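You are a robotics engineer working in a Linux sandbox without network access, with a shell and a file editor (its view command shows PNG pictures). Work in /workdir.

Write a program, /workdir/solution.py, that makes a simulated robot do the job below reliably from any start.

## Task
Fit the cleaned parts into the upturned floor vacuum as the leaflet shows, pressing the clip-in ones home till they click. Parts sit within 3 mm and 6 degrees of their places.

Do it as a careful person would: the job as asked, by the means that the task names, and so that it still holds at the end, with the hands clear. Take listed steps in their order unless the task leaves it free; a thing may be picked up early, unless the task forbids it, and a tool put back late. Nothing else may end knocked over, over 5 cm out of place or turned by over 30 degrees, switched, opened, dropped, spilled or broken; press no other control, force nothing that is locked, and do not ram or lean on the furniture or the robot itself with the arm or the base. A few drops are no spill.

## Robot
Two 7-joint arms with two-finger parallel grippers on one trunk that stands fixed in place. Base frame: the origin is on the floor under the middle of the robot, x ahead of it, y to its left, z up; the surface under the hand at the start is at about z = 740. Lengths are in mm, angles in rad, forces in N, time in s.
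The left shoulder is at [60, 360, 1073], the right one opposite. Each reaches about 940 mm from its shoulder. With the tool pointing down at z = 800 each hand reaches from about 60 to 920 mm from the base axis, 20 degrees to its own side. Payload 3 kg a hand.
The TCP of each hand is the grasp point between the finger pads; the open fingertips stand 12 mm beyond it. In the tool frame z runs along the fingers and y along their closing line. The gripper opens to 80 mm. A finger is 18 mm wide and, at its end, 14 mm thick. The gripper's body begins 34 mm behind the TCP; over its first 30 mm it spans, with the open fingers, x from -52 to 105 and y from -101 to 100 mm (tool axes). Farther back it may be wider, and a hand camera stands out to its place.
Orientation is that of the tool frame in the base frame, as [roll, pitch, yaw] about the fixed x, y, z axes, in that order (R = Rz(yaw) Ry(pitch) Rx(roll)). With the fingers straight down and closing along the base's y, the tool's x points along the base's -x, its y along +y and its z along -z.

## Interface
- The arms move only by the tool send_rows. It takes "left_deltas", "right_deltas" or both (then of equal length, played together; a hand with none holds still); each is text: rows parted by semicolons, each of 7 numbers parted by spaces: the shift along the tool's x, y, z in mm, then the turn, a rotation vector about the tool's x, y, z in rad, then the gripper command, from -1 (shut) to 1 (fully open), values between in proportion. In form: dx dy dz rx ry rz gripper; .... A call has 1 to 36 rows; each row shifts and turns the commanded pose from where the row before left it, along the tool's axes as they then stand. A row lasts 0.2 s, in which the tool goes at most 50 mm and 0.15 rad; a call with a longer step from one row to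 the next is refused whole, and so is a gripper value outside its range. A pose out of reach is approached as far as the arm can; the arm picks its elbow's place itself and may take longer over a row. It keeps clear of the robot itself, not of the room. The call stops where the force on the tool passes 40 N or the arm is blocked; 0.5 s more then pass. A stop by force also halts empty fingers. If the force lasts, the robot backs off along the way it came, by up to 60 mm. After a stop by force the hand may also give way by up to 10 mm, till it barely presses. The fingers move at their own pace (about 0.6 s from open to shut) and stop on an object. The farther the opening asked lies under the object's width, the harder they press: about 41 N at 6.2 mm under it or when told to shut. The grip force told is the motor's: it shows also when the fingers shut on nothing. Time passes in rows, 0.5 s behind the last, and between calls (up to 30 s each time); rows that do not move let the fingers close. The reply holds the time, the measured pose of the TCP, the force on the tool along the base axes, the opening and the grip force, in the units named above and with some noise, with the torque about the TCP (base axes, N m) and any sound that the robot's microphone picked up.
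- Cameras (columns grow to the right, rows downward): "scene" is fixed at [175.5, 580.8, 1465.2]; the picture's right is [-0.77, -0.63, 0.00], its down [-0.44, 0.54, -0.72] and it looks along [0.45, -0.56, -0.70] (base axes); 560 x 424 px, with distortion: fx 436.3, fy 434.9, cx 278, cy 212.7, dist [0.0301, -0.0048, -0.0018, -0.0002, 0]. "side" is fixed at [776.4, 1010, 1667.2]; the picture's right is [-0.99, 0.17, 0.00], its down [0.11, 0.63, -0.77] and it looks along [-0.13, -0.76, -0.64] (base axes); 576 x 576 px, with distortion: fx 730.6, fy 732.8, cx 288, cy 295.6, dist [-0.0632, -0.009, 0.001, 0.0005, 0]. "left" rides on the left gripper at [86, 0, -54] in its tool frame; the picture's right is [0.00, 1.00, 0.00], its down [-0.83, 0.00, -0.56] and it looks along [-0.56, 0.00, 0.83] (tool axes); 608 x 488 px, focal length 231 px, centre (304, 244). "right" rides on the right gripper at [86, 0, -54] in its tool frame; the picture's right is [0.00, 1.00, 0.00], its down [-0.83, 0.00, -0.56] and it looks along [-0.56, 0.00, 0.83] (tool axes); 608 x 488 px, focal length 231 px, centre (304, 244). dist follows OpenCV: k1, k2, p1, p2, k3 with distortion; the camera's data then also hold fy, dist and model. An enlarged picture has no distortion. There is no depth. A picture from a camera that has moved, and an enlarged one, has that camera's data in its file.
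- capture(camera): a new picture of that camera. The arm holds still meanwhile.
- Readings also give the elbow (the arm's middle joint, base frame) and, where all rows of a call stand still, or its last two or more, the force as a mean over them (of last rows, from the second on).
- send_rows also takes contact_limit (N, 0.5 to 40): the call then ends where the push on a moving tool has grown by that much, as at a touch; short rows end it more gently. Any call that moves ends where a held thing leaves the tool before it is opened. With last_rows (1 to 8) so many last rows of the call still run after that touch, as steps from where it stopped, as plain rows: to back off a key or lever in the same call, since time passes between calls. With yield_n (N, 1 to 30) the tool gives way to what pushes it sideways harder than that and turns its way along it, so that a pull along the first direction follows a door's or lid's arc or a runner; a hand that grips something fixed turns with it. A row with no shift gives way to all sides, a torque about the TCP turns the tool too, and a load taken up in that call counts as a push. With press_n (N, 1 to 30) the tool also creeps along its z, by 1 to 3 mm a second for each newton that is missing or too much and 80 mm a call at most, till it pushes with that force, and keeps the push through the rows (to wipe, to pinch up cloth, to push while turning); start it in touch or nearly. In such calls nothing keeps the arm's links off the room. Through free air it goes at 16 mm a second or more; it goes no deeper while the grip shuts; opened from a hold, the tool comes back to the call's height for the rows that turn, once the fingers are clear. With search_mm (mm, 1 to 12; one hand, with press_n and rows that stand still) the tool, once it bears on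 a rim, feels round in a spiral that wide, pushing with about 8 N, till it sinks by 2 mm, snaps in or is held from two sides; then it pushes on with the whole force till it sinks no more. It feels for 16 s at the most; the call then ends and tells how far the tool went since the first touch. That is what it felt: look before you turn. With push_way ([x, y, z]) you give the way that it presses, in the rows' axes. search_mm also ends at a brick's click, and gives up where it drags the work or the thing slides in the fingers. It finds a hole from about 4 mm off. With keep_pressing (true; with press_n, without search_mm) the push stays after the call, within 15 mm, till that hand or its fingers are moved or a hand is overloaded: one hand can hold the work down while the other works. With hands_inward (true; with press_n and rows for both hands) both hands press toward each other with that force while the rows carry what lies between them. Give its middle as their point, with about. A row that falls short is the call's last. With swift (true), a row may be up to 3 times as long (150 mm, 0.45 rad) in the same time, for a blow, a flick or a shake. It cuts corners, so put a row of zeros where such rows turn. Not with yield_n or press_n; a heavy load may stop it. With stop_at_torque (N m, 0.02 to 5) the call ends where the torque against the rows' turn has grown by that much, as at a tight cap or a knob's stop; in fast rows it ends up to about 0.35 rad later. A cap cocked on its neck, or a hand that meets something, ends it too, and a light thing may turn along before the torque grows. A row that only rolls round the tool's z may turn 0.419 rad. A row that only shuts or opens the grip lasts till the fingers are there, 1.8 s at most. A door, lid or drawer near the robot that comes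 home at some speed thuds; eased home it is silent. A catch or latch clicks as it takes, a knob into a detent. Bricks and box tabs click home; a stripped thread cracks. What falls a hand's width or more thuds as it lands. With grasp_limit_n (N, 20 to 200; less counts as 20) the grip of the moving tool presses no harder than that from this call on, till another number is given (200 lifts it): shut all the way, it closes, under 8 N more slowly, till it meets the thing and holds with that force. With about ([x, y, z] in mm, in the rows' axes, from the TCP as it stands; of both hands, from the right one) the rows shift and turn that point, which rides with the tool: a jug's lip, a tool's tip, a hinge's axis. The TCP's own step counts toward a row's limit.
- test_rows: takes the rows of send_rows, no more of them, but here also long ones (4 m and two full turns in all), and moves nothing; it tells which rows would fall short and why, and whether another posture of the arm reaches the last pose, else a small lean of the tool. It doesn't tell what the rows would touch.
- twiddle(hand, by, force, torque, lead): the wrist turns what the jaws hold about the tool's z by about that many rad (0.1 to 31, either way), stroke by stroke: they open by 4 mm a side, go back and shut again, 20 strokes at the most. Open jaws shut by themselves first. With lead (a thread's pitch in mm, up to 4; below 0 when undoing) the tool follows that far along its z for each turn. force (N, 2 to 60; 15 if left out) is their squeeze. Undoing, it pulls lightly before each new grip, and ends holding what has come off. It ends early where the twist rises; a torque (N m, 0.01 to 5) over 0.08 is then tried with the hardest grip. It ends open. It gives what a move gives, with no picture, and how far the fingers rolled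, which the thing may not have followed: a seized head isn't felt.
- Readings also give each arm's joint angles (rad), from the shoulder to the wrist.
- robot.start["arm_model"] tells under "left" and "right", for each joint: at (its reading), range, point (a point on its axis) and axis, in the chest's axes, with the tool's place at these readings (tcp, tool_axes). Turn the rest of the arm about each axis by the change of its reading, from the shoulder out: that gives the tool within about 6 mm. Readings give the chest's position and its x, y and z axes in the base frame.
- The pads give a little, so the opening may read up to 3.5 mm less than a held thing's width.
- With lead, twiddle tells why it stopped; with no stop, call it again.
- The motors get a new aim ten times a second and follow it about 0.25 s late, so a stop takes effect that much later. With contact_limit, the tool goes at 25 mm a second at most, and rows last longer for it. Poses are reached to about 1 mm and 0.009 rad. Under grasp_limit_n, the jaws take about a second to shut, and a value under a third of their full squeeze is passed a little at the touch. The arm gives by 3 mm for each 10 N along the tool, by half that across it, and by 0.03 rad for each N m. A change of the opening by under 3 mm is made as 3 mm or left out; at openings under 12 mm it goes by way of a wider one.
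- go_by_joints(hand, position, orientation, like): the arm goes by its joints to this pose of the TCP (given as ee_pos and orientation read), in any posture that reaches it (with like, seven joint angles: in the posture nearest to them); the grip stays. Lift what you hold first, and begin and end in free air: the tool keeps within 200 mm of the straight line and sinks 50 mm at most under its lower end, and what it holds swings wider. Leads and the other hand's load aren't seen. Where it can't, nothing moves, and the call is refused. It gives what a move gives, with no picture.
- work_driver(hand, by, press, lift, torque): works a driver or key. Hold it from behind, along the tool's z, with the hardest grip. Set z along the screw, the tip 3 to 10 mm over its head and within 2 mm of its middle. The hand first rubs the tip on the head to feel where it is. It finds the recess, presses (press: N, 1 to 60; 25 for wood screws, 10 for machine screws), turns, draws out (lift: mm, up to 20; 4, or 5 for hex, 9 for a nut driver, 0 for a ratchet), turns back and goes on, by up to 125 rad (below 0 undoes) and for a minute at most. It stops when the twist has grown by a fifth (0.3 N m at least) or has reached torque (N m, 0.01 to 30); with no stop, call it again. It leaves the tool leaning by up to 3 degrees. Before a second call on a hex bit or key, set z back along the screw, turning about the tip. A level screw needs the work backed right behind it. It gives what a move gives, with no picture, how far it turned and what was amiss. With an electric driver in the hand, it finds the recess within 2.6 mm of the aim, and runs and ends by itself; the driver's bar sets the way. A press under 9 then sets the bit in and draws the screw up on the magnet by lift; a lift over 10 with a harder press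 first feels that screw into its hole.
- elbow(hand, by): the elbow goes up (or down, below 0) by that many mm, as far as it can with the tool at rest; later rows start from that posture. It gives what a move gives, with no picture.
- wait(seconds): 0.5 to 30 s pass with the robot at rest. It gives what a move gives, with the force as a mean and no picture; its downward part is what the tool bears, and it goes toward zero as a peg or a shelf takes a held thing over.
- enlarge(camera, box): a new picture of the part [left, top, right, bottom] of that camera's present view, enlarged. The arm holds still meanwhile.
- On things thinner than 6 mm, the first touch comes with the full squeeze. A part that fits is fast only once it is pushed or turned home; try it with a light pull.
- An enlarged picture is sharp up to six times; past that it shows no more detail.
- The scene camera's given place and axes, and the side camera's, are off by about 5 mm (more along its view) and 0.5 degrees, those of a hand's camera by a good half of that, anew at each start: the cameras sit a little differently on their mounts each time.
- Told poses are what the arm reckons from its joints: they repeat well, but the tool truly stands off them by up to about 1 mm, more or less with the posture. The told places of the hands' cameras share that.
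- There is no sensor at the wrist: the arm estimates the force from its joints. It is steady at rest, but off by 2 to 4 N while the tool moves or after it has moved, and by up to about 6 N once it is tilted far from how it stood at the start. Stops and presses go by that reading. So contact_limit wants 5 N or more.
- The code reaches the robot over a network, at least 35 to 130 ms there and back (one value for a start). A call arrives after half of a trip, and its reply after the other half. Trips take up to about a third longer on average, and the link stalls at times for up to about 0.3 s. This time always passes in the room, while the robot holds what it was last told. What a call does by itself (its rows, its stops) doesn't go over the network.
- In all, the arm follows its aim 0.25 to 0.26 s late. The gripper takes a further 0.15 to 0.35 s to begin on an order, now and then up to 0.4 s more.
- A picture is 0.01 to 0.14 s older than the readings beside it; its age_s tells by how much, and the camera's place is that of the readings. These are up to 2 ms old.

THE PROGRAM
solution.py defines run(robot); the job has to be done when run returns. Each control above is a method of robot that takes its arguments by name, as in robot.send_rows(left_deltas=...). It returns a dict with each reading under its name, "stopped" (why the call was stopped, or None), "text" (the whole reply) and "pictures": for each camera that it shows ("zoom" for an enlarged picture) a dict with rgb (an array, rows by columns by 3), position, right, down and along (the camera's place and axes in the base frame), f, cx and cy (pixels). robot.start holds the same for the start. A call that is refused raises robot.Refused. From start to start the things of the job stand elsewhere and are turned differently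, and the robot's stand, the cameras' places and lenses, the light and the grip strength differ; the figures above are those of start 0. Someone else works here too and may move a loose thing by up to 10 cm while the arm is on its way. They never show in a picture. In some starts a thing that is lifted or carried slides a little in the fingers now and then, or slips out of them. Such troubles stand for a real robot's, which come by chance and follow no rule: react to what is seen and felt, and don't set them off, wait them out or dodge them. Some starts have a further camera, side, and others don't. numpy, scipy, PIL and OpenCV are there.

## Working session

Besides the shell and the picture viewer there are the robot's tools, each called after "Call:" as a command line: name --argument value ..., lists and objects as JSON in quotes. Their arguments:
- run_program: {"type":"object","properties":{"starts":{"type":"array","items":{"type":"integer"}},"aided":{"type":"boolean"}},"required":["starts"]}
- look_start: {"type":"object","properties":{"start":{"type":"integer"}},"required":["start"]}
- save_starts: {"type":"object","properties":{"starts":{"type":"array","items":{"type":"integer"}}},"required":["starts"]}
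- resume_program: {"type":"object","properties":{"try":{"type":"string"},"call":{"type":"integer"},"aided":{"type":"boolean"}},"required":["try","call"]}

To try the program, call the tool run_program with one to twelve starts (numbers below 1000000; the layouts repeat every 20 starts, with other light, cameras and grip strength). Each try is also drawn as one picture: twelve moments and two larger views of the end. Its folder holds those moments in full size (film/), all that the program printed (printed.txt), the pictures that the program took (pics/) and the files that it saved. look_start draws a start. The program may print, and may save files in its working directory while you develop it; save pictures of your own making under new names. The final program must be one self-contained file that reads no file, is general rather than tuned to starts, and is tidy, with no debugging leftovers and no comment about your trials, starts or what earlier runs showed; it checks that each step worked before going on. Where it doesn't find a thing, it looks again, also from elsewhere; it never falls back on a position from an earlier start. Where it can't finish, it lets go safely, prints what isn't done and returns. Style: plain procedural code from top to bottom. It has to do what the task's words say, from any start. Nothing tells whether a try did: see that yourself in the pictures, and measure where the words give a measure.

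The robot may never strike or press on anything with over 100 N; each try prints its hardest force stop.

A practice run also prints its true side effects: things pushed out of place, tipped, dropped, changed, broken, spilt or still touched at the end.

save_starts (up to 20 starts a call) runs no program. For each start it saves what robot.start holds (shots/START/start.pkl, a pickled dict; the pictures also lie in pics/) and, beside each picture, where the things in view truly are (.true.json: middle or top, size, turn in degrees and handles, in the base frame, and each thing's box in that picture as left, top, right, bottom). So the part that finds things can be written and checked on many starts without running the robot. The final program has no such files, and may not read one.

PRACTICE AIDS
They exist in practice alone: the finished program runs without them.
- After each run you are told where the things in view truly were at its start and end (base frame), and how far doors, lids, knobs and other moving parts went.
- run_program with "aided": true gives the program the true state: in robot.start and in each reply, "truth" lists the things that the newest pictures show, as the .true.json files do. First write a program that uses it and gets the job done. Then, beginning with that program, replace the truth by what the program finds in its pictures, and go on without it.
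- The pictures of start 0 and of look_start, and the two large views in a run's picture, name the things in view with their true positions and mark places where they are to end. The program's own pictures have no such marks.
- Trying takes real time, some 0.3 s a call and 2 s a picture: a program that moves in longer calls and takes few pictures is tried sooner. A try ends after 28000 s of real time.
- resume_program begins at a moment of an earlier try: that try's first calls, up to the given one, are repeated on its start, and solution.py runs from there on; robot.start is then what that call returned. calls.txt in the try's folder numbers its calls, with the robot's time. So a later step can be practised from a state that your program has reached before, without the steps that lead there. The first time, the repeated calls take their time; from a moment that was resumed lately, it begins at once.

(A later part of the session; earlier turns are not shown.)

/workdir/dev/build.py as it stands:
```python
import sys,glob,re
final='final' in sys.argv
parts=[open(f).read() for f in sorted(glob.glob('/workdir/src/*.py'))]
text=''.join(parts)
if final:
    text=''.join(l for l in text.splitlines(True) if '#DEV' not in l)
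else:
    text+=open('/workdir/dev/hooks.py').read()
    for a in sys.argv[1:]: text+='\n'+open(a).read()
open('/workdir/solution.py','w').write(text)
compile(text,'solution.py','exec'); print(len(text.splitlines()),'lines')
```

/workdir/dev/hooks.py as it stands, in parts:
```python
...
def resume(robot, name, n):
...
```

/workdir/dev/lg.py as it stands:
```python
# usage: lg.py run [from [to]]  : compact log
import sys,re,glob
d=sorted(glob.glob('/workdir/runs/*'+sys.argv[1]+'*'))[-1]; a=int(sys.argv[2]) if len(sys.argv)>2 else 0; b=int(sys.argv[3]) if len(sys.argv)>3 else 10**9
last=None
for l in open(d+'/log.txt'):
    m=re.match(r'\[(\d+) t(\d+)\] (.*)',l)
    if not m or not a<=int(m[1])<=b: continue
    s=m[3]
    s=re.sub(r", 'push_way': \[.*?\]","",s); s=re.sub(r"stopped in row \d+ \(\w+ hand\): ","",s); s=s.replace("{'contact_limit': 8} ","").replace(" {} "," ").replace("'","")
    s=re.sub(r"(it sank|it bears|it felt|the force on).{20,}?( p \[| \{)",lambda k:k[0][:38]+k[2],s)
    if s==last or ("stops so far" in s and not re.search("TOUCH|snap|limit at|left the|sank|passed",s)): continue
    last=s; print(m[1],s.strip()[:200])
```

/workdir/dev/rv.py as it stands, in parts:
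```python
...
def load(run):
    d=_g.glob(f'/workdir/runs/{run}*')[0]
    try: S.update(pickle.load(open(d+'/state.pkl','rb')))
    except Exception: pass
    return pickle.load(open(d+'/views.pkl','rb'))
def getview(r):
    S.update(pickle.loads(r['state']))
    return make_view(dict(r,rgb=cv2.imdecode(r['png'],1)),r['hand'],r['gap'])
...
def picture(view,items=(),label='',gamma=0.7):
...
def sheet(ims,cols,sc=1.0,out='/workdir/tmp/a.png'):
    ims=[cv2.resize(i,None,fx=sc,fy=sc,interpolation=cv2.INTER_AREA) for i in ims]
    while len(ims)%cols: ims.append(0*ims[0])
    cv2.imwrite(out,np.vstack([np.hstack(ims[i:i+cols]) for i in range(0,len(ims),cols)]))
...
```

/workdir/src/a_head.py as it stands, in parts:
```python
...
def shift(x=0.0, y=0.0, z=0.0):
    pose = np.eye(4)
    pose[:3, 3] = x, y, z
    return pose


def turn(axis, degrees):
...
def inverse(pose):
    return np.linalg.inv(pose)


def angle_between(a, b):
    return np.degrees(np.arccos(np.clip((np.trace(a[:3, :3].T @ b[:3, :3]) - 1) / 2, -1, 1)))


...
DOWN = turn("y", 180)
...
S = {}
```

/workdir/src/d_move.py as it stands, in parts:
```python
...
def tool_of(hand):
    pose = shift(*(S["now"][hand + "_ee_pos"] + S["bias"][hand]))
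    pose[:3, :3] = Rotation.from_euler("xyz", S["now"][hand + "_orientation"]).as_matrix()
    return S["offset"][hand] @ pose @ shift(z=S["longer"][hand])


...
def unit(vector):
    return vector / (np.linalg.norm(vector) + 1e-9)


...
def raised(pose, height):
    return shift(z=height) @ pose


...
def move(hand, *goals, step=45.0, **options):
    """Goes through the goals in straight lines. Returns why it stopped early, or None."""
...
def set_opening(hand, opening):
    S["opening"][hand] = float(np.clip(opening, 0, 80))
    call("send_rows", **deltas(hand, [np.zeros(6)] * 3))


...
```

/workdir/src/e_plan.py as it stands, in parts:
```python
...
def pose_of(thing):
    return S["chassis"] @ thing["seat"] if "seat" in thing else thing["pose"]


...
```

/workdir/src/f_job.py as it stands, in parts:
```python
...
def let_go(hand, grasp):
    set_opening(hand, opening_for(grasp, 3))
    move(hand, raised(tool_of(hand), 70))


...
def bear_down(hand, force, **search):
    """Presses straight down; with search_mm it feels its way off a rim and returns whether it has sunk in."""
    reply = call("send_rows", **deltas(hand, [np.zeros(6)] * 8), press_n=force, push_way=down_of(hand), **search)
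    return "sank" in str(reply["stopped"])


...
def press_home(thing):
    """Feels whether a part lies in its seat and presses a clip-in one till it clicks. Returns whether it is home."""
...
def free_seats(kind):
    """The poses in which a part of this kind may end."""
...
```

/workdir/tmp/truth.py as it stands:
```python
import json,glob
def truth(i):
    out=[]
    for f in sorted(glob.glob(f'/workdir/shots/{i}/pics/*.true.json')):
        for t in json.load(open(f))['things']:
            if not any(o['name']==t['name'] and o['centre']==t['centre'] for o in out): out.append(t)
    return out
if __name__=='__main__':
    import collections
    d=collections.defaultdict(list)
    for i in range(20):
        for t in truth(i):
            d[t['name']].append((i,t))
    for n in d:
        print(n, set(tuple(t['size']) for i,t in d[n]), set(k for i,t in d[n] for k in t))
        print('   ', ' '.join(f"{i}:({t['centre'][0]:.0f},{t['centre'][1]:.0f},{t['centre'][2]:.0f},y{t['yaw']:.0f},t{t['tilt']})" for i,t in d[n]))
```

```bash
cd /workdir && cat tmp/v.py; cat dev/rv.py | head -70; ls runs/030_start175 runs/030_start175/pics | tail -22; python3 dev/lg.py 030_start175 635 671 | cut -c1-200 | head -60
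```

```text
# usage: v.py run call call ...   -> sheet of recorded pictures
exec(open('/workdir/dev/rv.py').read())
ims=[]
args=sys.argv[1:]
for a in args:
    if '_start' in a: R=load(a); continue
    r=at(R,int(a)); v=getview(r); ims.append(picture(v,label=r['call']))
sheet(ims,3 if len(ims)>4 else 2,0.85 if len(ims)>4 else 1)
# helpers to replay recorded views:  exec(open('/workdir/dev/rv.py').read())
import glob as _g, pickle, sys
for _f in sorted(_g.glob('/workdir/src/*.py')): exec(open(_f).read())
exec(open('/workdir/dev/hooks.py').read())
sys.path.insert(0,'/workdir/tmp')
from truth import truth
S['now']={'time_s':0}; S['longer']=dict.fromkeys(HANDS,0.); S['offset']=dict.fromkeys(HANDS,np.eye(4))
def load(run):
    d=_g.glob(f'/workdir/runs/{run}*')[0]
    try: S.update(pickle.load(open(d+'/state.pkl','rb')))
    except Exception: pass
    return pickle.load(open(d+'/views.pkl','rb'))
def getview(r):
    S.update(pickle.loads(r['state']))
    return make_view(dict(r,rgb=cv2.imdecode(r['png'],1)),r['hand'],r['gap'])
def at(R,n): return min(R,key=lambda r:abs(r['call']-n))
def picture(view,items=(),label='',gamma=0.7):
    im=np.ascontiguousarray((255*(view['rgb']/255)**gamma).astype(np.uint8)[...,::-1])
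    for kind,pose,col in items:
        pts=(chassis_outline(view,pose) if kind=='chassis' else part_outline(view,kind,pose))[0]
        if len(pts):
            for u in project(view,apply(pose,pts)):
                if abs(u).max()<3000: cv2.circle(im,(int(u[0]*8),int(u[1]*8)),8,col,-1,cv2.LINE_AA,3)
    cv2.putText(im,str(label),(4,18),0,0.6,(0,255,255),2)
    return im
def sheet(ims,cols,sc=1.0,out='/workdir/tmp/a.png'):
    ims=[cv2.resize(i,None,fx=sc,fy=sc,interpolation=cv2.INTER_AREA) for i in ims]
    while len(ims)%cols: ims.append(0*ims[0])
    cv2.imwrite(out,np.vstack([np.hstack(ims[i:i+cols]) for i in range(0,len(ims),cols)]))
def idx(R,n): return int(np.argmin([abs(r['call']-n) for r in R]))
616_zoom.json
616_zoom.png
626_zoom.json
626_zoom.png
627_right.json
627_right.png
651_zoom.json
651_zoom.png
659_zoom.json
659_zoom.png
664_zoom.json
664_zoom.png
665_right.json
665_right.png
692_zoom.json
692_zoom.png
700_zoom.json
700_zoom.png
704_zoom.json
704_zoom.png
705_right.json
705_right.png
635 ===== brush right [4.7,0,17.4,0,-15,0.0] [396.9,-130.9,798.2] True 1.04
639 {hand: right, by: 200}  {right hand out of reach, approached as far as the arm can: row 1} p [754.7,-343.5,844.2] F [-0.9,1.1,0.2] gap 34.0
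639 ELBOW 116.92 [339,-250,1202.0] [338.9,-295.9,1229.9] [1.018, 1.215] [0.733, 1.066] [0.4,-0.9,0.7]
640 last look brush [-0.8,1.4,0.0] 0.17 0.93
643 {hand: right, by: 200}  {right hand out of reach, approached as far as the arm can: row 1} p [756.2,-358.4,801.9] F [-0.6,2.7,-0.3] gap 34.0
643 ELBOW 100.08 [353,-272.9,1188.0] [352.9,-301,1204.0] [0.951, 1.134] [0.768, 1.042] [-0.1,-0.9,0.2]
648 gripped brush 22.8 [0.1,-1.3,0.2,0.4,0.1,0] pushed [0.5,0.4] 0.95
652 held brush still [0,0,0,0] 0.48 slid [0.2,0,-0.1,0] 0.48  gap 22.8
653 chassis [-0.4,0.2,0,0,0,-0.1] 0.86
656 TOUCH p [393.3,-128,816.3] F [-3.7,1.2,1.1] gap 22.8
656 down brush short 0.0 [-0.5,0.5,1.3] enough 3.0
664 pressed brush [0.6,0.7,1.6] [-2.8, 1.4, 11.0] 0
666 TOUCH p [396.9,-131,827.5] F [-0.3,1.6,1.4] gap 0.0
667 {press_n: 30}  {heard: snap} p [396.8,-131.2,826.2] F [-10.7,-5.9,35.2] gap 0.0
667 pressed brush [-0.9,0.1,0.4] [-10.7, -5.9, 35.2] 1
671 {hand: right, by: 200}  {right hand out of reach, approached as far as the arm can: row 1} p [248.2,-699.5,1132.2] F [0.1,1.8,0.1] gap 0.0
671 ELBOW -298.73 [-178,-546.8,1196.0] [-176.1,-499,1251.1] [-0.934, 1.824] [-0.812, 1.655] [0.2,-0.1,-0.2]
671 real seconds 1003.76
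```

```bash
cd /workdir && cat > tmp/b175.py <<'E'
exec(open('/workdir/dev/rv.py').read())
R=load('030_start175')
print([r['call'] for r in R[-6:]])
ims=[picture(getview(r),label=r['call']) for r in R[-4:]]
sheet(ims,2,1)
E
OMP_NUM_THREADS=1 python3 tmp/b175.py
```

```text
[613, 614, 640, 648, 652, 653]
```

View /workdir/tmp/a.png

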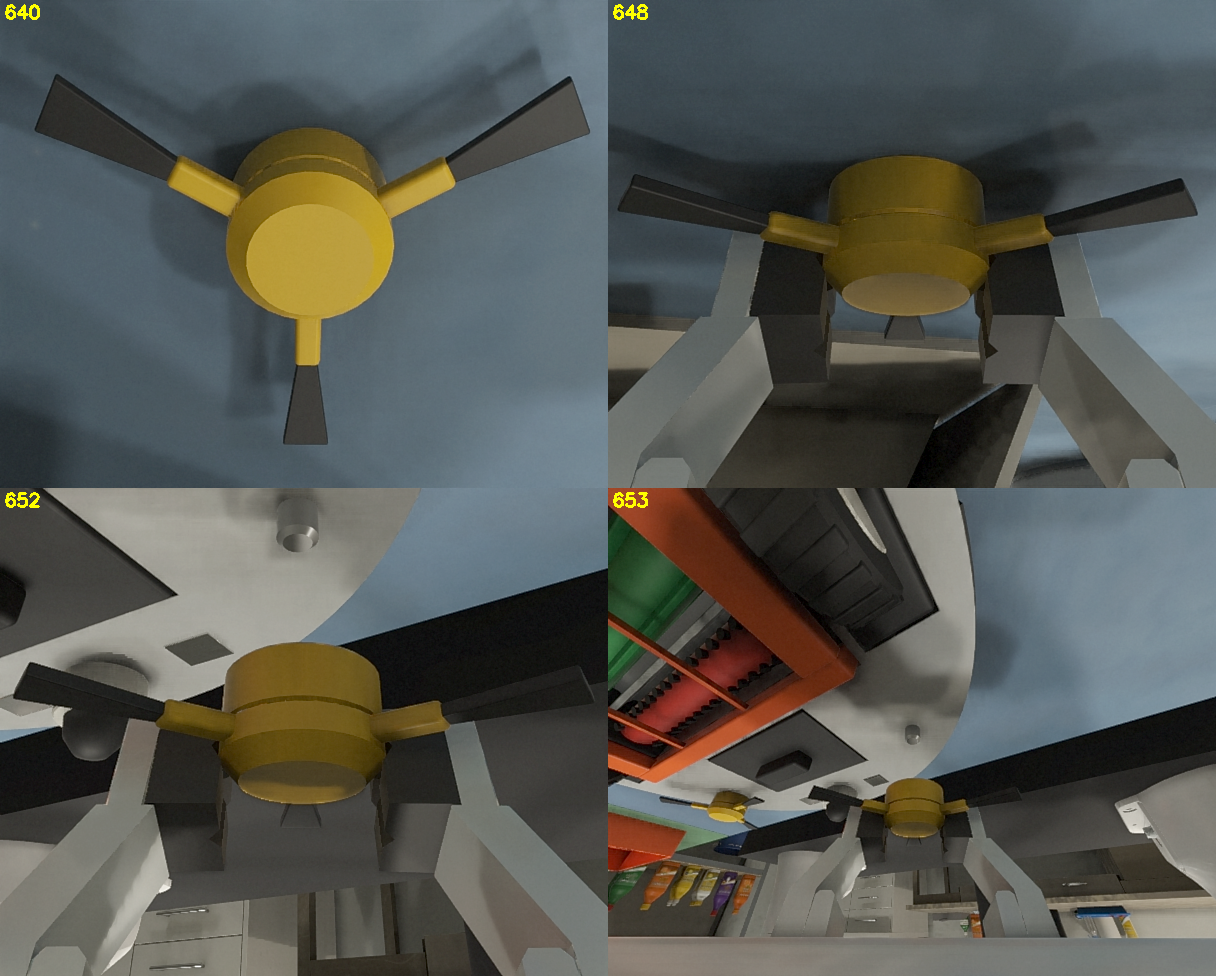

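```bash
cd /workdir && tail -24 runs/030_start175/calls.txt | cut -c1-230; cat dev/hooks.py | head -90; cat dev/x1.py
```

```text
648 945.2 s enlarge
649 947.1 s send_rows
650 947.3 s test_rows
651 952.9 s send_rows
652 952.9 s enlarge
653 953.1 s capture
654 954.2 s send_rows
655 955.4 s send_rows
656 956.8 s send_rows
657 958.1 s send_rows
658 959.3 s send_rows
659 960.9 s send_rows
660 961.0 s test_rows
661 963.1 s send_rows
662 964.3 s send_rows
663 965.4 s send_rows
664 967.5 s send_rows
665 968.4 s send_rows
666 969.5 s send_rows
667 971.6 s send_rows
668 972.8 s send_rows
669 973.0 s test_rows
670 980.1 s send_rows
671 981.1 s elbow


# ---------------------------------------------------------------- DEV hooks
import pickle as _pickle, time as _time, re as _re, json as _json
_REC=[]; _N=[0]; _T0=_time.time()
_LOG=[]; _J=[]
def note(*a):
    if len(a)==1 and isinstance(a[0],str) and not a[0]: return
    line=' '.join(str(x) for x in [f"[{_N[0]} t{S['now']['time_s']:.0f}]", *[(str(np.round(x,1).tolist()).replace(' ','').replace('-0.0','0').replace('.0,',',') if isinstance(x,np.ndarray) else round(float(x),2) if isinstance(x,(float,np.floating)) else x) for x in a]])
    _LOG.append(line)
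    if 'robot' not in S or not hasattr(S['robot'],'send_rows'): print(line)
def six(T):
    return np.r_[T[:3,3], np.degrees(Rotation.from_matrix(T[:3,:3]).as_rotvec())]
_STD=('stopped','text','time_s','chest position','chest axes','pictures','truth')
def trace(control, arguments, reply):
    _N[0]+=1
    if control!='test_rows' and 'left_ee_pos' in reply: _J.append((_N[0],control,{k:v for k,v in reply.items() if _re.search('ee_pos|orientation|joint|elbow|gap|time_s',k)}))
    extra={k:v for k,v in reply.items() if k not in _STD and not _re.match(r'(left|right)_(ee_pos|orientation|ft_force|ft_torque|finger_gap|grasp_force|joint angles|elbow)$',k)}
    extra={k:v for k,v in extra.items() if not _re.search('mean force|joints allow|stopped in|stops so far',k)}
    if control in('capture','enlarge'): 
        if 'truth' in reply: S['truth']=reply['truth']
        return
    opts={k:v for k,v in arguments.items() if not k.endswith('_deltas')}
    hand=[h for h in HANDS if h+'_deltas' in arguments]
    if control=='test_rows':
        if 'fall short' in reply['text']: note('   test_rows:',reply['text'][:230].replace('\n',' | '))
        return
    if reply.get('stopped') or extra:
        h=hand[0] if hand else S['active']
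        note('   ',opts,(reply.get('stopped') or '').replace('the force on the tool changed by as much as was asked','TOUCH').split('; the commanded')[0],extra,'p',np.array(reply[h+'_ee_pos']),'F',np.array(reply[h+'_ft_force']),'gap',reply[h+'_finger_gap'])
def record(picture, hand, tool, gap):
    ok,buf=cv2.imencode('.png',picture['rgb'])
    _REC.append(dict({k:v for k,v in picture.items() if k!='rgb'},png=buf,hand=hand,tool=tool,gap=gap,call=_N[0],truth=S.get('truth'),
        state=_pickle.dumps({k:S.get(k) for k in ('mount','longer','bias','offset','balance','chassis','table','things','opening','active')})))
def dump():
    _pickle.dump(_REC,open('views.pkl','wb')); _pickle.dump(_J,open('joints.pkl','wb'))
    _pickle.dump({k:v for k,v in S.items() if k not in('robot','now','views','clear')},open('state.pkl','wb'))
    note('real seconds',_time.time()-_T0)
    open('log.txt','w').write('\n'.join(_LOG)+'\n')
    print('calls',_N[0],'t',round(S['now']['time_s']),'real',round(_time.time()-_T0),'MB',__import__('resource').getrusage(0).ru_maxrss//1024,'surveys',S['surveys'],{k:sum(k in l for l in _LOG) for k in ('=====','LOST','pick failed','felt','SLID','pushed clip','NO PLAN','NOT HOME','DRAG','again','MISSING','] out of reach','thud','leant','REFUSED','BY JOINTS','FLIPPED','passed its limit') if any(k in l for l in _LOG)})
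NAMES={'battery pack':'battery','battery cover':'cover','rubber roller':'rubber roller','bristle roller':'bristle roller','brush guard':'guard','dust cup':'cup','pleated filter':'filter','dust cup lid':'lid','wheel unit':'wheel','corner brush':'brush','ball caster':'caster','floor vacuum chassis':'chassis'}
MID={'battery':(0,0,10.3),'cover':(0,0,7),'rubber roller':(0,0,14),'bristle roller':(0,0,14),'guard':(0,0,6),'cup':(0,0,22),'filter':(0,0,17.5),'lid':(0,0,6.5),'wheel':(0,0,30),'brush':(8.5,0,8),'caster':(0,0,17.5),'chassis':(0,0,33-58)}
def tposes(T):
    return [(NAMES[t['name']],shift(*t['centre'])@turn('z',t['yaw'])@turn('y',t['tilt'])@shift(*(-np.array(MID[NAMES[t['name']]])))) for t in T if t['name'] in NAMES]
def describe(t):
    if 'pose' not in t: return ''
    k=t['kind']; p=t['pose']; m=middle_of(k,p); s=f"at {m.round().astype(int).tolist()} tilt {np.degrees(np.arccos(np.clip(p[2,2],-1,1))):.0f}"
    for u in S.get('truth') or []:
        if NAMES.get(u['name'])==k and (np.linalg.norm(m-u['centre'])<100 or k not in('wheel','brush')): s+=f" TRUE {[round(x) for x in u['centre']]} tilt {u['tilt']}"
    return s
def resume(robot, name, n):
    d='/workdir/runs/'+name
    R=_pickle.load(open(d+'/views.pkl','rb')); S.update(_pickle.load(open(d+'/state.pkl','rb')))
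    S.update(robot=robot, now=robot.start, stale=False, failed=[], snaps=0); S.setdefault('last',{}); S.setdefault('longer',dict.fromkeys(HANDS,0.)); S.setdefault('bias',dict.fromkeys(HANDS,np.zeros(3)))
    if 'lens' not in S:
        S['lens']={}
        for h in HANDS:
            r=next(r for r in R if r['hand']==h); v=make_view(dict(r,rgb=cv2.imdecode(r['png'],1)),h,r['tool'],80)
            S['lens'][h]={"f": v["f"], "centre": v["centre"], "size": np.array(v["rgb"].shape[1::-1]),"on_tool": inverse(r['tool']) @ v["told"]}
    r=min(R,key=lambda r:abs(r['call']-n)); S.update(_pickle.loads(r['state'])); S['active']=r['hand']; _N[0]=n
    S['opening']={h:(0. if S['now'][h+'_grasp_force']>10 else gap_of(h)) for h in HANDS}
def steps_from(k):
    while k<len(STEPS) and fit(STEPS[k][0]): k+=1
    park(S['active']); print('done',k)
_run=run
def run(robot):
    import builtins, traceback
    global _LOG
    try: _run(robot)
    except Exception: print(traceback.format_exc())
    finally: dump()
def _run(robot):
    resume(robot,'012_start58',127)
    h='right'; t0=tool_of(h)
    def F(): return np.array(S['now'].get(h+'_mean force',S['now'][h+'_ft_force']))
    call("send_rows", **deltas(h, [np.zeros(6)] * 8), press_n=20); note('20',F(),tool_of(h)[:3,3]-t0[:3,3]); f=np.array(S['now'][h+'_ft_force'])
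    call('wait',seconds=1); note('after',F(),tool_of(h)[:3,3]-t0[:3,3])
    for k in (0.3,0.5,0.8):
        move(h,raised(t0,8)); move(h,t0,contact_limit=8)
        way=unit(np.r_[k*f[:2]/f[2],-1]); w=inverse(tool_of(h))[:3,:3]@way
        call("send_rows", **deltas(h, [np.zeros(6)] * 10), press_n=30,push_way=[float(x) for x in w]); note(k,np.array(S['now'][h+'_ft_force']),tool_of(h)[:3,3]-t0[:3,3])
    way=unit(np.r_[0.5*f[:2]/f[2],-1])
    for step,depth in ((3,24),(8,24),(16,16),(20,20)):
        move(h,raised(t0,8)); move(h,t0,contact_limit=8)
        move(h,shift(*(way*(depth-0.01)))@tool_of(h),step=step); note('push',step,np.array(S['now'][h+'_ft_force']),tool_of(h)[:3,3]-t0[:3,3])
    move(h,raised(t0,60))
```

```bash
cd /workdir && cat > dev/x175.py <<'E'
_trace=trace
def trace(control, arguments, reply):
    _trace(control, arguments, reply)
    if control=='send_rows':
        r=S['robot'].capture(camera='right'); t=(r.get('truth') or [])+(S['robot'].capture(camera='scene').get('truth') or [])
        print(_N[0], np.round(reply['right_ee_pos'],1).tolist(), np.round(np.degrees(reply['right_orientation']),1).tolist(), reply['right_finger_gap'], reply['right_ft_force'], [(np.round(u['centre'],1).tolist(),u['yaw'],u['tilt']) for u in t if u['name']=='corner brush' and u['centre'][1]<-50][:1])
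def _run(robot):
    resume(robot,'030_start175',653)
    S['active']='right'
    print([(np.round(u['centre'],1).tolist(),u['yaw'],u['tilt']) for u in robot.capture(camera='right')['truth'] if u['name']=='corner brush'])
    thing=[t for t in S['things'] if t['kind']=='brush' and 'seat' not in t][0]
    thing['seat']=inverse(S['chassis'])@free_seats('brush')[0]
    let_go('right',{'width':24})
    press_home(thing)
E
python3 dev/build.py dev/x175.py
```

```text
1853 lines
```

Call:
resume_program --try "030_start175" --call 656 --aided true

```text
start 175: the program ran to its end; ended at 973 s after 35 calls; force stops 1, the hardest at 40 N; side effects: none; picture: runs/031_start175/film.png
truly, at the start (base frame, mm): floor vacuum chassis middle [477.0, -51.0, 773.0], turned -91.0 degrees; bristle roller middle [294.0, 26.0, 754.0], turned -83.0 degrees; rubber roller middle [441.0, 244.0, 754.0], turned -95.0 degrees; battery pack middle [521.0, -282.0, 750.0], turned -86.0 degrees; dust cup middle [347.0, -434.0, 762.0], turned -105.0 degrees; pleated filter middle [344.0, -259.0, 757.0], turned -68.0 degrees; brush guard middle [550.0, 246.0, 746.0], turned -77.0 degrees; wheel unit middle [656.0, 125.0, 755.0], turned 0.0 degrees; wheel unit middle [348.0, 172.0, 755.0], turned 53.0 degrees; battery cover middle [517.0, -403.0, 747.0], turned -98.0 degrees; ball caster middle [299.0, -183.0, 752.0], turned 56.0 degrees; corner brush middle [620.0, -251.0, 748.0], turned -65.0 degrees; corner brush middle [766.0, -367.0, 748.0], turned -17.0 degrees; dust cup lid middle [428.0, -276.0, 746.0], turned -95.0 degrees; caster stand middle [449.0, -405.0, 749.0], turned -90.0 degrees; red label bottle middle [529.0, -550.0, 800.0], turned -90.0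 degrees
truly, at the end (base frame, mm): floor vacuum chassis middle [477.0, -51.0, 773.0], turned -91.0 degrees; bristle roller middle [469.0, -51.0, 785.0], turned -90.0 degrees; rubber roller middle [501.0, -52.0, 785.0], turned -91.0 degrees; battery pack middle [413.0, -50.0, 784.0], turned -91.0 degrees; dust cup middle [562.0, -51.0, 784.0], turned -91.0 degrees; pleated filter middle [561.0, -87.0, 783.0], turned 90.0 degrees; brush guard middle [485.0, -51.0, 801.0], turned -91.0 degrees; wheel unit middle [484.0, -155.0, 794.0], turned -91.0 degrees; wheel unit middle [486.0, 53.0, 794.0], turned -91.0 degrees; battery cover middle [413.0, -50.0, 802.0], turned -91.0 degrees; ball caster middle [364.0, -50.0, 803.0], turned 163.0 degrees; corner brush middle [400.0, 24.0, 806.0], turned -91.0 degrees; corner brush middle [404.0, -126.0, 806.0], turned 41.0 degrees; dust cup lid middle [562.0, -51.0, 809.0], turned -91.0 degrees; caster stand middle [449.0, -405.0, 749.0], turned -90.0 degrees; leaflet middle [797.0, -78.0, 873.0], turned -90.0 degrees
[([400.0, 24.0, 806.0], -91.0, 0), ([406.0, -128.0, 807.0], 30.0, 1)]
654 [393.5, -128.3, 816.3] [-180.0, 14.9, -30.7] 29.9 [-1.1, 2.9, -0.6] [([404.0, -127.0, 807.0], 42.0, 0)]
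655 [393.8, -128.8, 886.0] [-180.0, 14.9, -30.7] 29.9 [-1.6, 2.0, 0.3] [([404.0, -127.0, 807.0], 42.0, 0)]
656 [393.5, -128.5, 886.0] [-180.0, 14.9, -30.7] 0.0 [-1.4, 1.6, -0.1] [([404.0, -127.0, 807.0], 42.0, 0)]
658 [397.7, -131.4, 871.1] [-180.0, 0.3, -30.2] 0.0 [-0.6, 1.0, 0.0] [([404.0, -127.0, 807.0], 42.0, 0)]
659 [397.8, -131.5, 838.5] [-180.0, -0.3, -30.8] 0.0 [-0.4, 0.3, 0.3] [([404.0, -127.0, 807.0], 42.0, 0)]
660 [397.4, -131.8, 830.0] [179.8, 0.2, -30.3] 0.0 [-1.8, 1.2, -0.3] [([404.0, -127.0, 807.0], 42.0, 0)]
661 [397.7, -131.7, 827.4] [179.9, 0.2, -30.3] 0.0 [-3.7, 0.2, 10.2] [([405.0, -127.0, 807.0], 42.0, 0)]
662 [397.8, -131.6, 828.1] [-180.0, -0.3, -30.3] 0.0 [-0.4, 1.0, -1.5] [([405.0, -127.0, 807.0], 42.0, 0)]
663 [397.0, -131.8, 827.6] [179.8, 0.2, -30.8] 0.0 [-0.6, 2.6, 1.0] [([404.0, -127.0, 807.0], 41.0, 0)]
664 [397.5, -131.5, 826.4] [179.8, 0.2, -30.8] 4.1 [-0.8, -1.3, -1.5] [([404.0, -126.0, 806.0], 41.0, 0)]
665 [397.6, -131.5, 875.6] [-180.0, -0.1, -30.4] 0.0 [-1.0, 0.2, -1.0] [([404.0, -126.0, 806.0], 41.0, 0)]
calls 665 t 973 real 634 MB 129 surveys 1 {'passed its limit': 1}
```

```bash
cd /workdir && ls runs/030_start175 runs/030_start175/film | head -40; cat runs/030_start175/printed.txt | cut -c1-200 | head; cat > tmp/b173.py <<'E'
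exec(open('/workdir/dev/rv.py').read())
R=load('030_start173')
th=S['things'][-1]; print(th['kind'],np.round(th['pose'],2))
ims=[picture(getview(r),[('wheel',th['pose'],(0,0,255))],label=r['call']) for r in R if 393<r['call']<=408]
sheet(ims,2,1)
E
OMP_NUM_THREADS=1 python3 tmp/b173.py
```

```text
runs/030_start175:
calls.txt
film
film.png
joints.pkl
log.txt
pics
printed.txt
solution.py
state.pkl
views.pkl

runs/030_start175/film:
00_0s.png
01_36s.png
02_64s.png
03_127s.png
04_178s.png
05_225s.png
06_308s.png
07_381s.png
08_547s.png
09_752s.png
10_838s.png
11_981s.png
All parts are fitted.
calls 671 t 981 real 1004 MB 308 surveys 1 {'=====': 17, 'felt': 1}
wheel [[-1.1000e-01  7.1000e-01  7.0000e-01  4.7028e+02]
 [ 9.9000e-01  8.0000e-02  8.0000e-02  3.3003e+02]
 [-0.0000e+00  7.0000e-01 -7.1000e-01  7.9001e+02]
 [ 0.0000e+00  0.0000e+00  0.0000e+00  1.0000e+00]]
```

View /workdir/tmp/a.png

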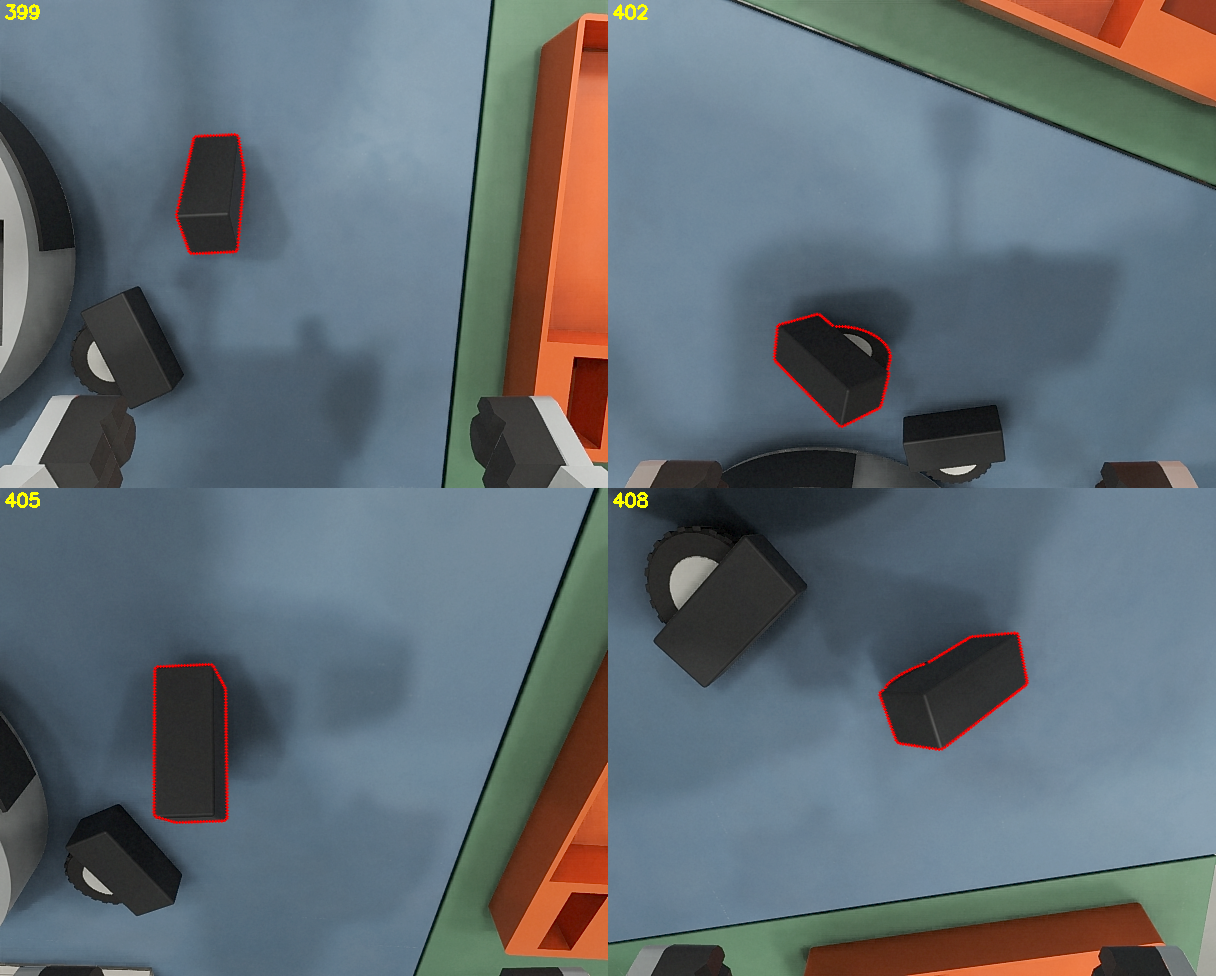

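```bash
cd /workdir && cat > tmp/st2.py <<'E'
import glob,re,collections
rows=[]
for d in sorted(glob.glob('/workdir/runs/0[23]*')):
    try: L=open(d+'/log.txt').read().splitlines()
    except: continue
    if not any('survey' in l for l in L[:120]) or int(d.split('/')[-1][:3])<21: continue
    src=open(d+'/solution.py').read()
    if 'DROPS' in src or 'def _run' in src.split('DEV hooks')[-1]: continue
    cur=None; ev=[]
    for l in L:
        m=re.match(r'\[(\d+) t(\d+)\] (.*)',l)
        if not m: continue
        t=int(m[2]); s=m[3]
        if s.startswith('====='): cur=re.match(r'===== ([a-z ]+?) (left|right) \[([^\]]*)\]',s); key=cur[1]+('S' if cur[3].startswith('-8,0,24') else ''); t0=None
        if s.startswith('gripped'): t0=t; key+=(':'+str(round(float(re.search(r' (\d+\.\d+) \[',s)[1])/10)) if key=='wheel' else '')
        if 'SLID' in s: ev.append(f'{key}~')
        if 'left the tool' in s and t0: ev.append(f'{key}!{t-t0}s')
    print(d.split('/')[-1][4:],' '.join(ev)) if ev else rows.append(d.split('/')[-1][9:])
print('quiet',len(rows),rows)
E
python3 tmp/st2.py
```

```text
start112 lid~ lid~ wheelS!4s brush!3s
start115 lid~ wheelS~ wheelS!3s brush~
start117 filter~ wheel:2~ wheel:2~
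start158 rubber roller!2s rubber roller!4s
start115 lid~ wheelS~ caster~
start116 bristle roller~
start126 wheel:6!2s wheel:6~ caster!5s
start130 battery~ wheel:2~ wheel:2~ wheel:2~ caster!4s caster~
start133 wheelS~
start143 bristle roller~ wheel:2!5s
start148 wheelS!11s
start149 cover~ wheelS!5s
start142 filter~ cup~ cup~ cup~
start153 battery~ rubber roller~ cup~ cup!8s lid~ caster!10s
start157 cover~ filter!4s filter~ wheel:6!10s
start161 rubber roller!5s
start162 lid!6s lid~ lid~
start163 bristle roller~ wheelS!12s wheelS!4s wheelS!7s
start164 cup~ lid~ lid~ wheelS!6s
start166 bristle roller!2s
start167 wheelS!3s wheelS!11s wheel:2~ caster~ caster~
start169 wheel:6!2s caster~
start170 rubber roller!4s lid~ caster!8s
start173 battery~ lid~ lid~ wheelS!5s
quiet 20 ['111', '114', '119', '111', '141', '145', '146', '147', '140', '144', '159', '160', '159', '165', '168', '171', '172', '174', '175', '176']
```

```bash
cd /workdir && python3 - <<'E'
s=open('dev/x175.py').read()
s=s.replace("    let_go('right',{'width':24})\n    press_home(thing)\n","""    bear_down('right',10); bear_down('right',30); print('snaps',S['snaps'])
    let_go('right',{'width':24})
    press_home(thing)
    p=pose_of(thing); set_opening('right',0)
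    t=p@shift(-6,-38,3+12)@DOWN
    a=min((p@turn('z',k)@shift(30,-18,4+12)@turn('z',z)@DOWN for k in (0,120,240) for z in (0,90,180,270)),key=lambda t:angle_between(t,tool_of('right'))-np.linalg.norm((t-S['chassis'])[:2,3]))
    move('right',raised(a,40)); move('right',a)
    w=np.cross([0,0,1],unit((a-p)[:3,3]*[1,1,0]))*16
    move('right',shift(*w)@a,step=3,contact_limit=8); move('right',raised(tool_of('right'),40))
""")
open('dev/x175b.py','w').write(s)
E
python3 dev/build.py dev/x175b.py
```

```text
1860 lines
```

Call:
resume_program --try "030_start175" --call 656 --aided true

```text
start 175: the program ran to its end; ended at 983 s after 47 calls; force stops 0; side effects: none; picture: runs/032_start175/film.png
truly, at the start (base frame, mm): floor vacuum chassis middle [477.0, -51.0, 773.0], turned -91.0 degrees; bristle roller middle [294.0, 26.0, 754.0], turned -83.0 degrees; rubber roller middle [441.0, 244.0, 754.0], turned -95.0 degrees; battery pack middle [521.0, -282.0, 750.0], turned -86.0 degrees; dust cup middle [347.0, -434.0, 762.0], turned -105.0 degrees; pleated filter middle [344.0, -259.0, 757.0], turned -68.0 degrees; brush guard middle [550.0, 246.0, 746.0], turned -77.0 degrees; wheel unit middle [656.0, 125.0, 755.0], turned 0.0 degrees; wheel unit middle [348.0, 172.0, 755.0], turned 53.0 degrees; battery cover middle [517.0, -403.0, 747.0], turned -98.0 degrees; ball caster middle [299.0, -183.0, 752.0], turned 56.0 degrees; corner brush middle [620.0, -251.0, 748.0], turned -65.0 degrees; corner brush middle [766.0, -367.0, 748.0], turned -17.0 degrees; dust cup lid middle [428.0, -276.0, 746.0], turned -95.0 degrees; caster stand middle [449.0, -405.0, 749.0], turned -90.0 degrees; red label bottle middle [529.0, -550.0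, 800.0], turned -90.0 degrees
truly, at the end (base frame, mm): floor vacuum chassis middle [478.0, -51.0, 773.0], turned -90.0 degrees; bristle roller middle [470.0, -52.0, 785.0], turned -90.0 degrees; rubber roller middle [503.0, -52.0, 785.0], turned -90.0 degrees; dust cup middle [563.0, -51.0, 784.0], turned -90.0 degrees; brush guard middle [486.0, -51.0, 801.0], turned -90.0 degrees; wheel unit middle [486.0, -155.0, 794.0], turned -90.0 degrees; wheel unit middle [486.0, 53.0, 794.0], turned -90.0 degrees; battery cover middle [414.0, -51.0, 802.0], turned -90.0 degrees; ball caster middle [365.0, -52.0, 803.0], turned 163.0 degrees; corner brush middle [400.0, 22.0, 806.0], turned -90.0 degrees; corner brush middle [407.0, -129.0, 806.0], turned 30.0 degrees; dust cup lid middle [563.0, -51.0, 809.0], turned -90.0 degrees; caster stand middle [449.0, -405.0, 749.0], turned -90.0 degrees; trigger head middle [427.0, -545.0, 772.0], turned 0.0 degrees; leaflet middle [797.0, -78.0, 873.0], turned -90.0 degrees; red label bottle middle [529.0, -550.0, 800.0], turned -90.0 degrees
[([400.0, 24.0, 806.0], -91.0, 0), ([406.0, -128.0, 807.0], 30.0, 1)]
654 [393.6, -128.1, 815.9] [-179.9, 14.7, -30.6] 22.8 [-5.9, 0.2, 9.9] [([406.0, -128.0, 807.0], 30.0, 0)]
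655 [393.0, -128.3, 814.8] [180.0, 14.7, -30.8] 22.8 [-11.9, -2.0, 28.9] [([405.0, -128.0, 806.0], 30.0, 0)]
snaps 1
656 [393.0, -128.3, 814.9] [180.0, 14.7, -30.8] 29.9 [-2.8, 1.5, 0.0] [([405.0, -128.0, 806.0], 30.0, 0)]
657 [393.8, -128.4, 876.3] [179.9, 15.0, -30.9] 29.9 [-0.6, 0.4, 0.3] [([405.0, -128.0, 806.0], 30.0, 0)]
658 [393.8, -128.3, 876.3] [179.9, 15.0, -30.9] 0.0 [-0.6, 0.3, 0.4] [([405.0, -128.0, 806.0], 30.0, 0)]
660 [397.5, -130.9, 871.0] [179.9, -0.1, -30.1] 0.0 [-0.1, 0.2, 0.0] [([405.0, -128.0, 806.0], 30.0, 0)]
661 [398.0, -131.9, 839.0] [179.9, 0.0, -30.7] 0.0 [-0.7, 0.9, -0.4] [([405.0, -128.0, 806.0], 30.0, 0)]
662 [396.8, -131.9, 830.2] [179.9, 0.0, -30.7] 0.0 [0.0, 0.3, -0.2] [([405.0, -128.0, 806.0], 30.0, 0)]
663 [397.6, -131.6, 826.4] [179.9, 0.0, -30.6] 0.0 [-3.0, -1.1, 8.4] [([405.0, -128.0, 806.0], 30.0, 0)]
664 [396.9, -132.4, 874.2] [-179.7, 0.2, -30.2] 0.0 [-2.0, 0.2, -0.1] [([405.0, -128.0, 806.0], 30.0, 0)]
665 [397.1, -132.5, 874.2] [-179.7, 0.2, -30.2] 0.0 [-2.0, 0.4, -0.6] [([405.0, -128.0, 806.0], 30.0, 0)]
666 [379.3, -161.5, 852.9] [179.9, -0.1, -0.7] 0.0 [-0.3, -1.2, 0.3] [([405.0, -128.0, 806.0], 30.0, 0)]
667 [379.7, -161.2, 814.2] [179.9, 0.0, -0.2] 0.0 [-1.1, 0.8, -0.7] [([405.0, -128.0, 806.0], 30.0, 0)]
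668 [386.1, -165.1, 814.2] [179.9, 0.2, -0.2] 0.0 [-1.1, -0.4, -0.1] [([407.0, -129.0, 806.0], 30.0, 0)]
669 [385.3, -165.3, 853.2] [-179.9, 0.0, -0.5] 0.0 [-0.6, 0.1, -1.5] [([407.0, -129.0, 806.0], 30.0, 0)]
calls 669 t 983 real 35 MB 129 surveys 1 {}
```

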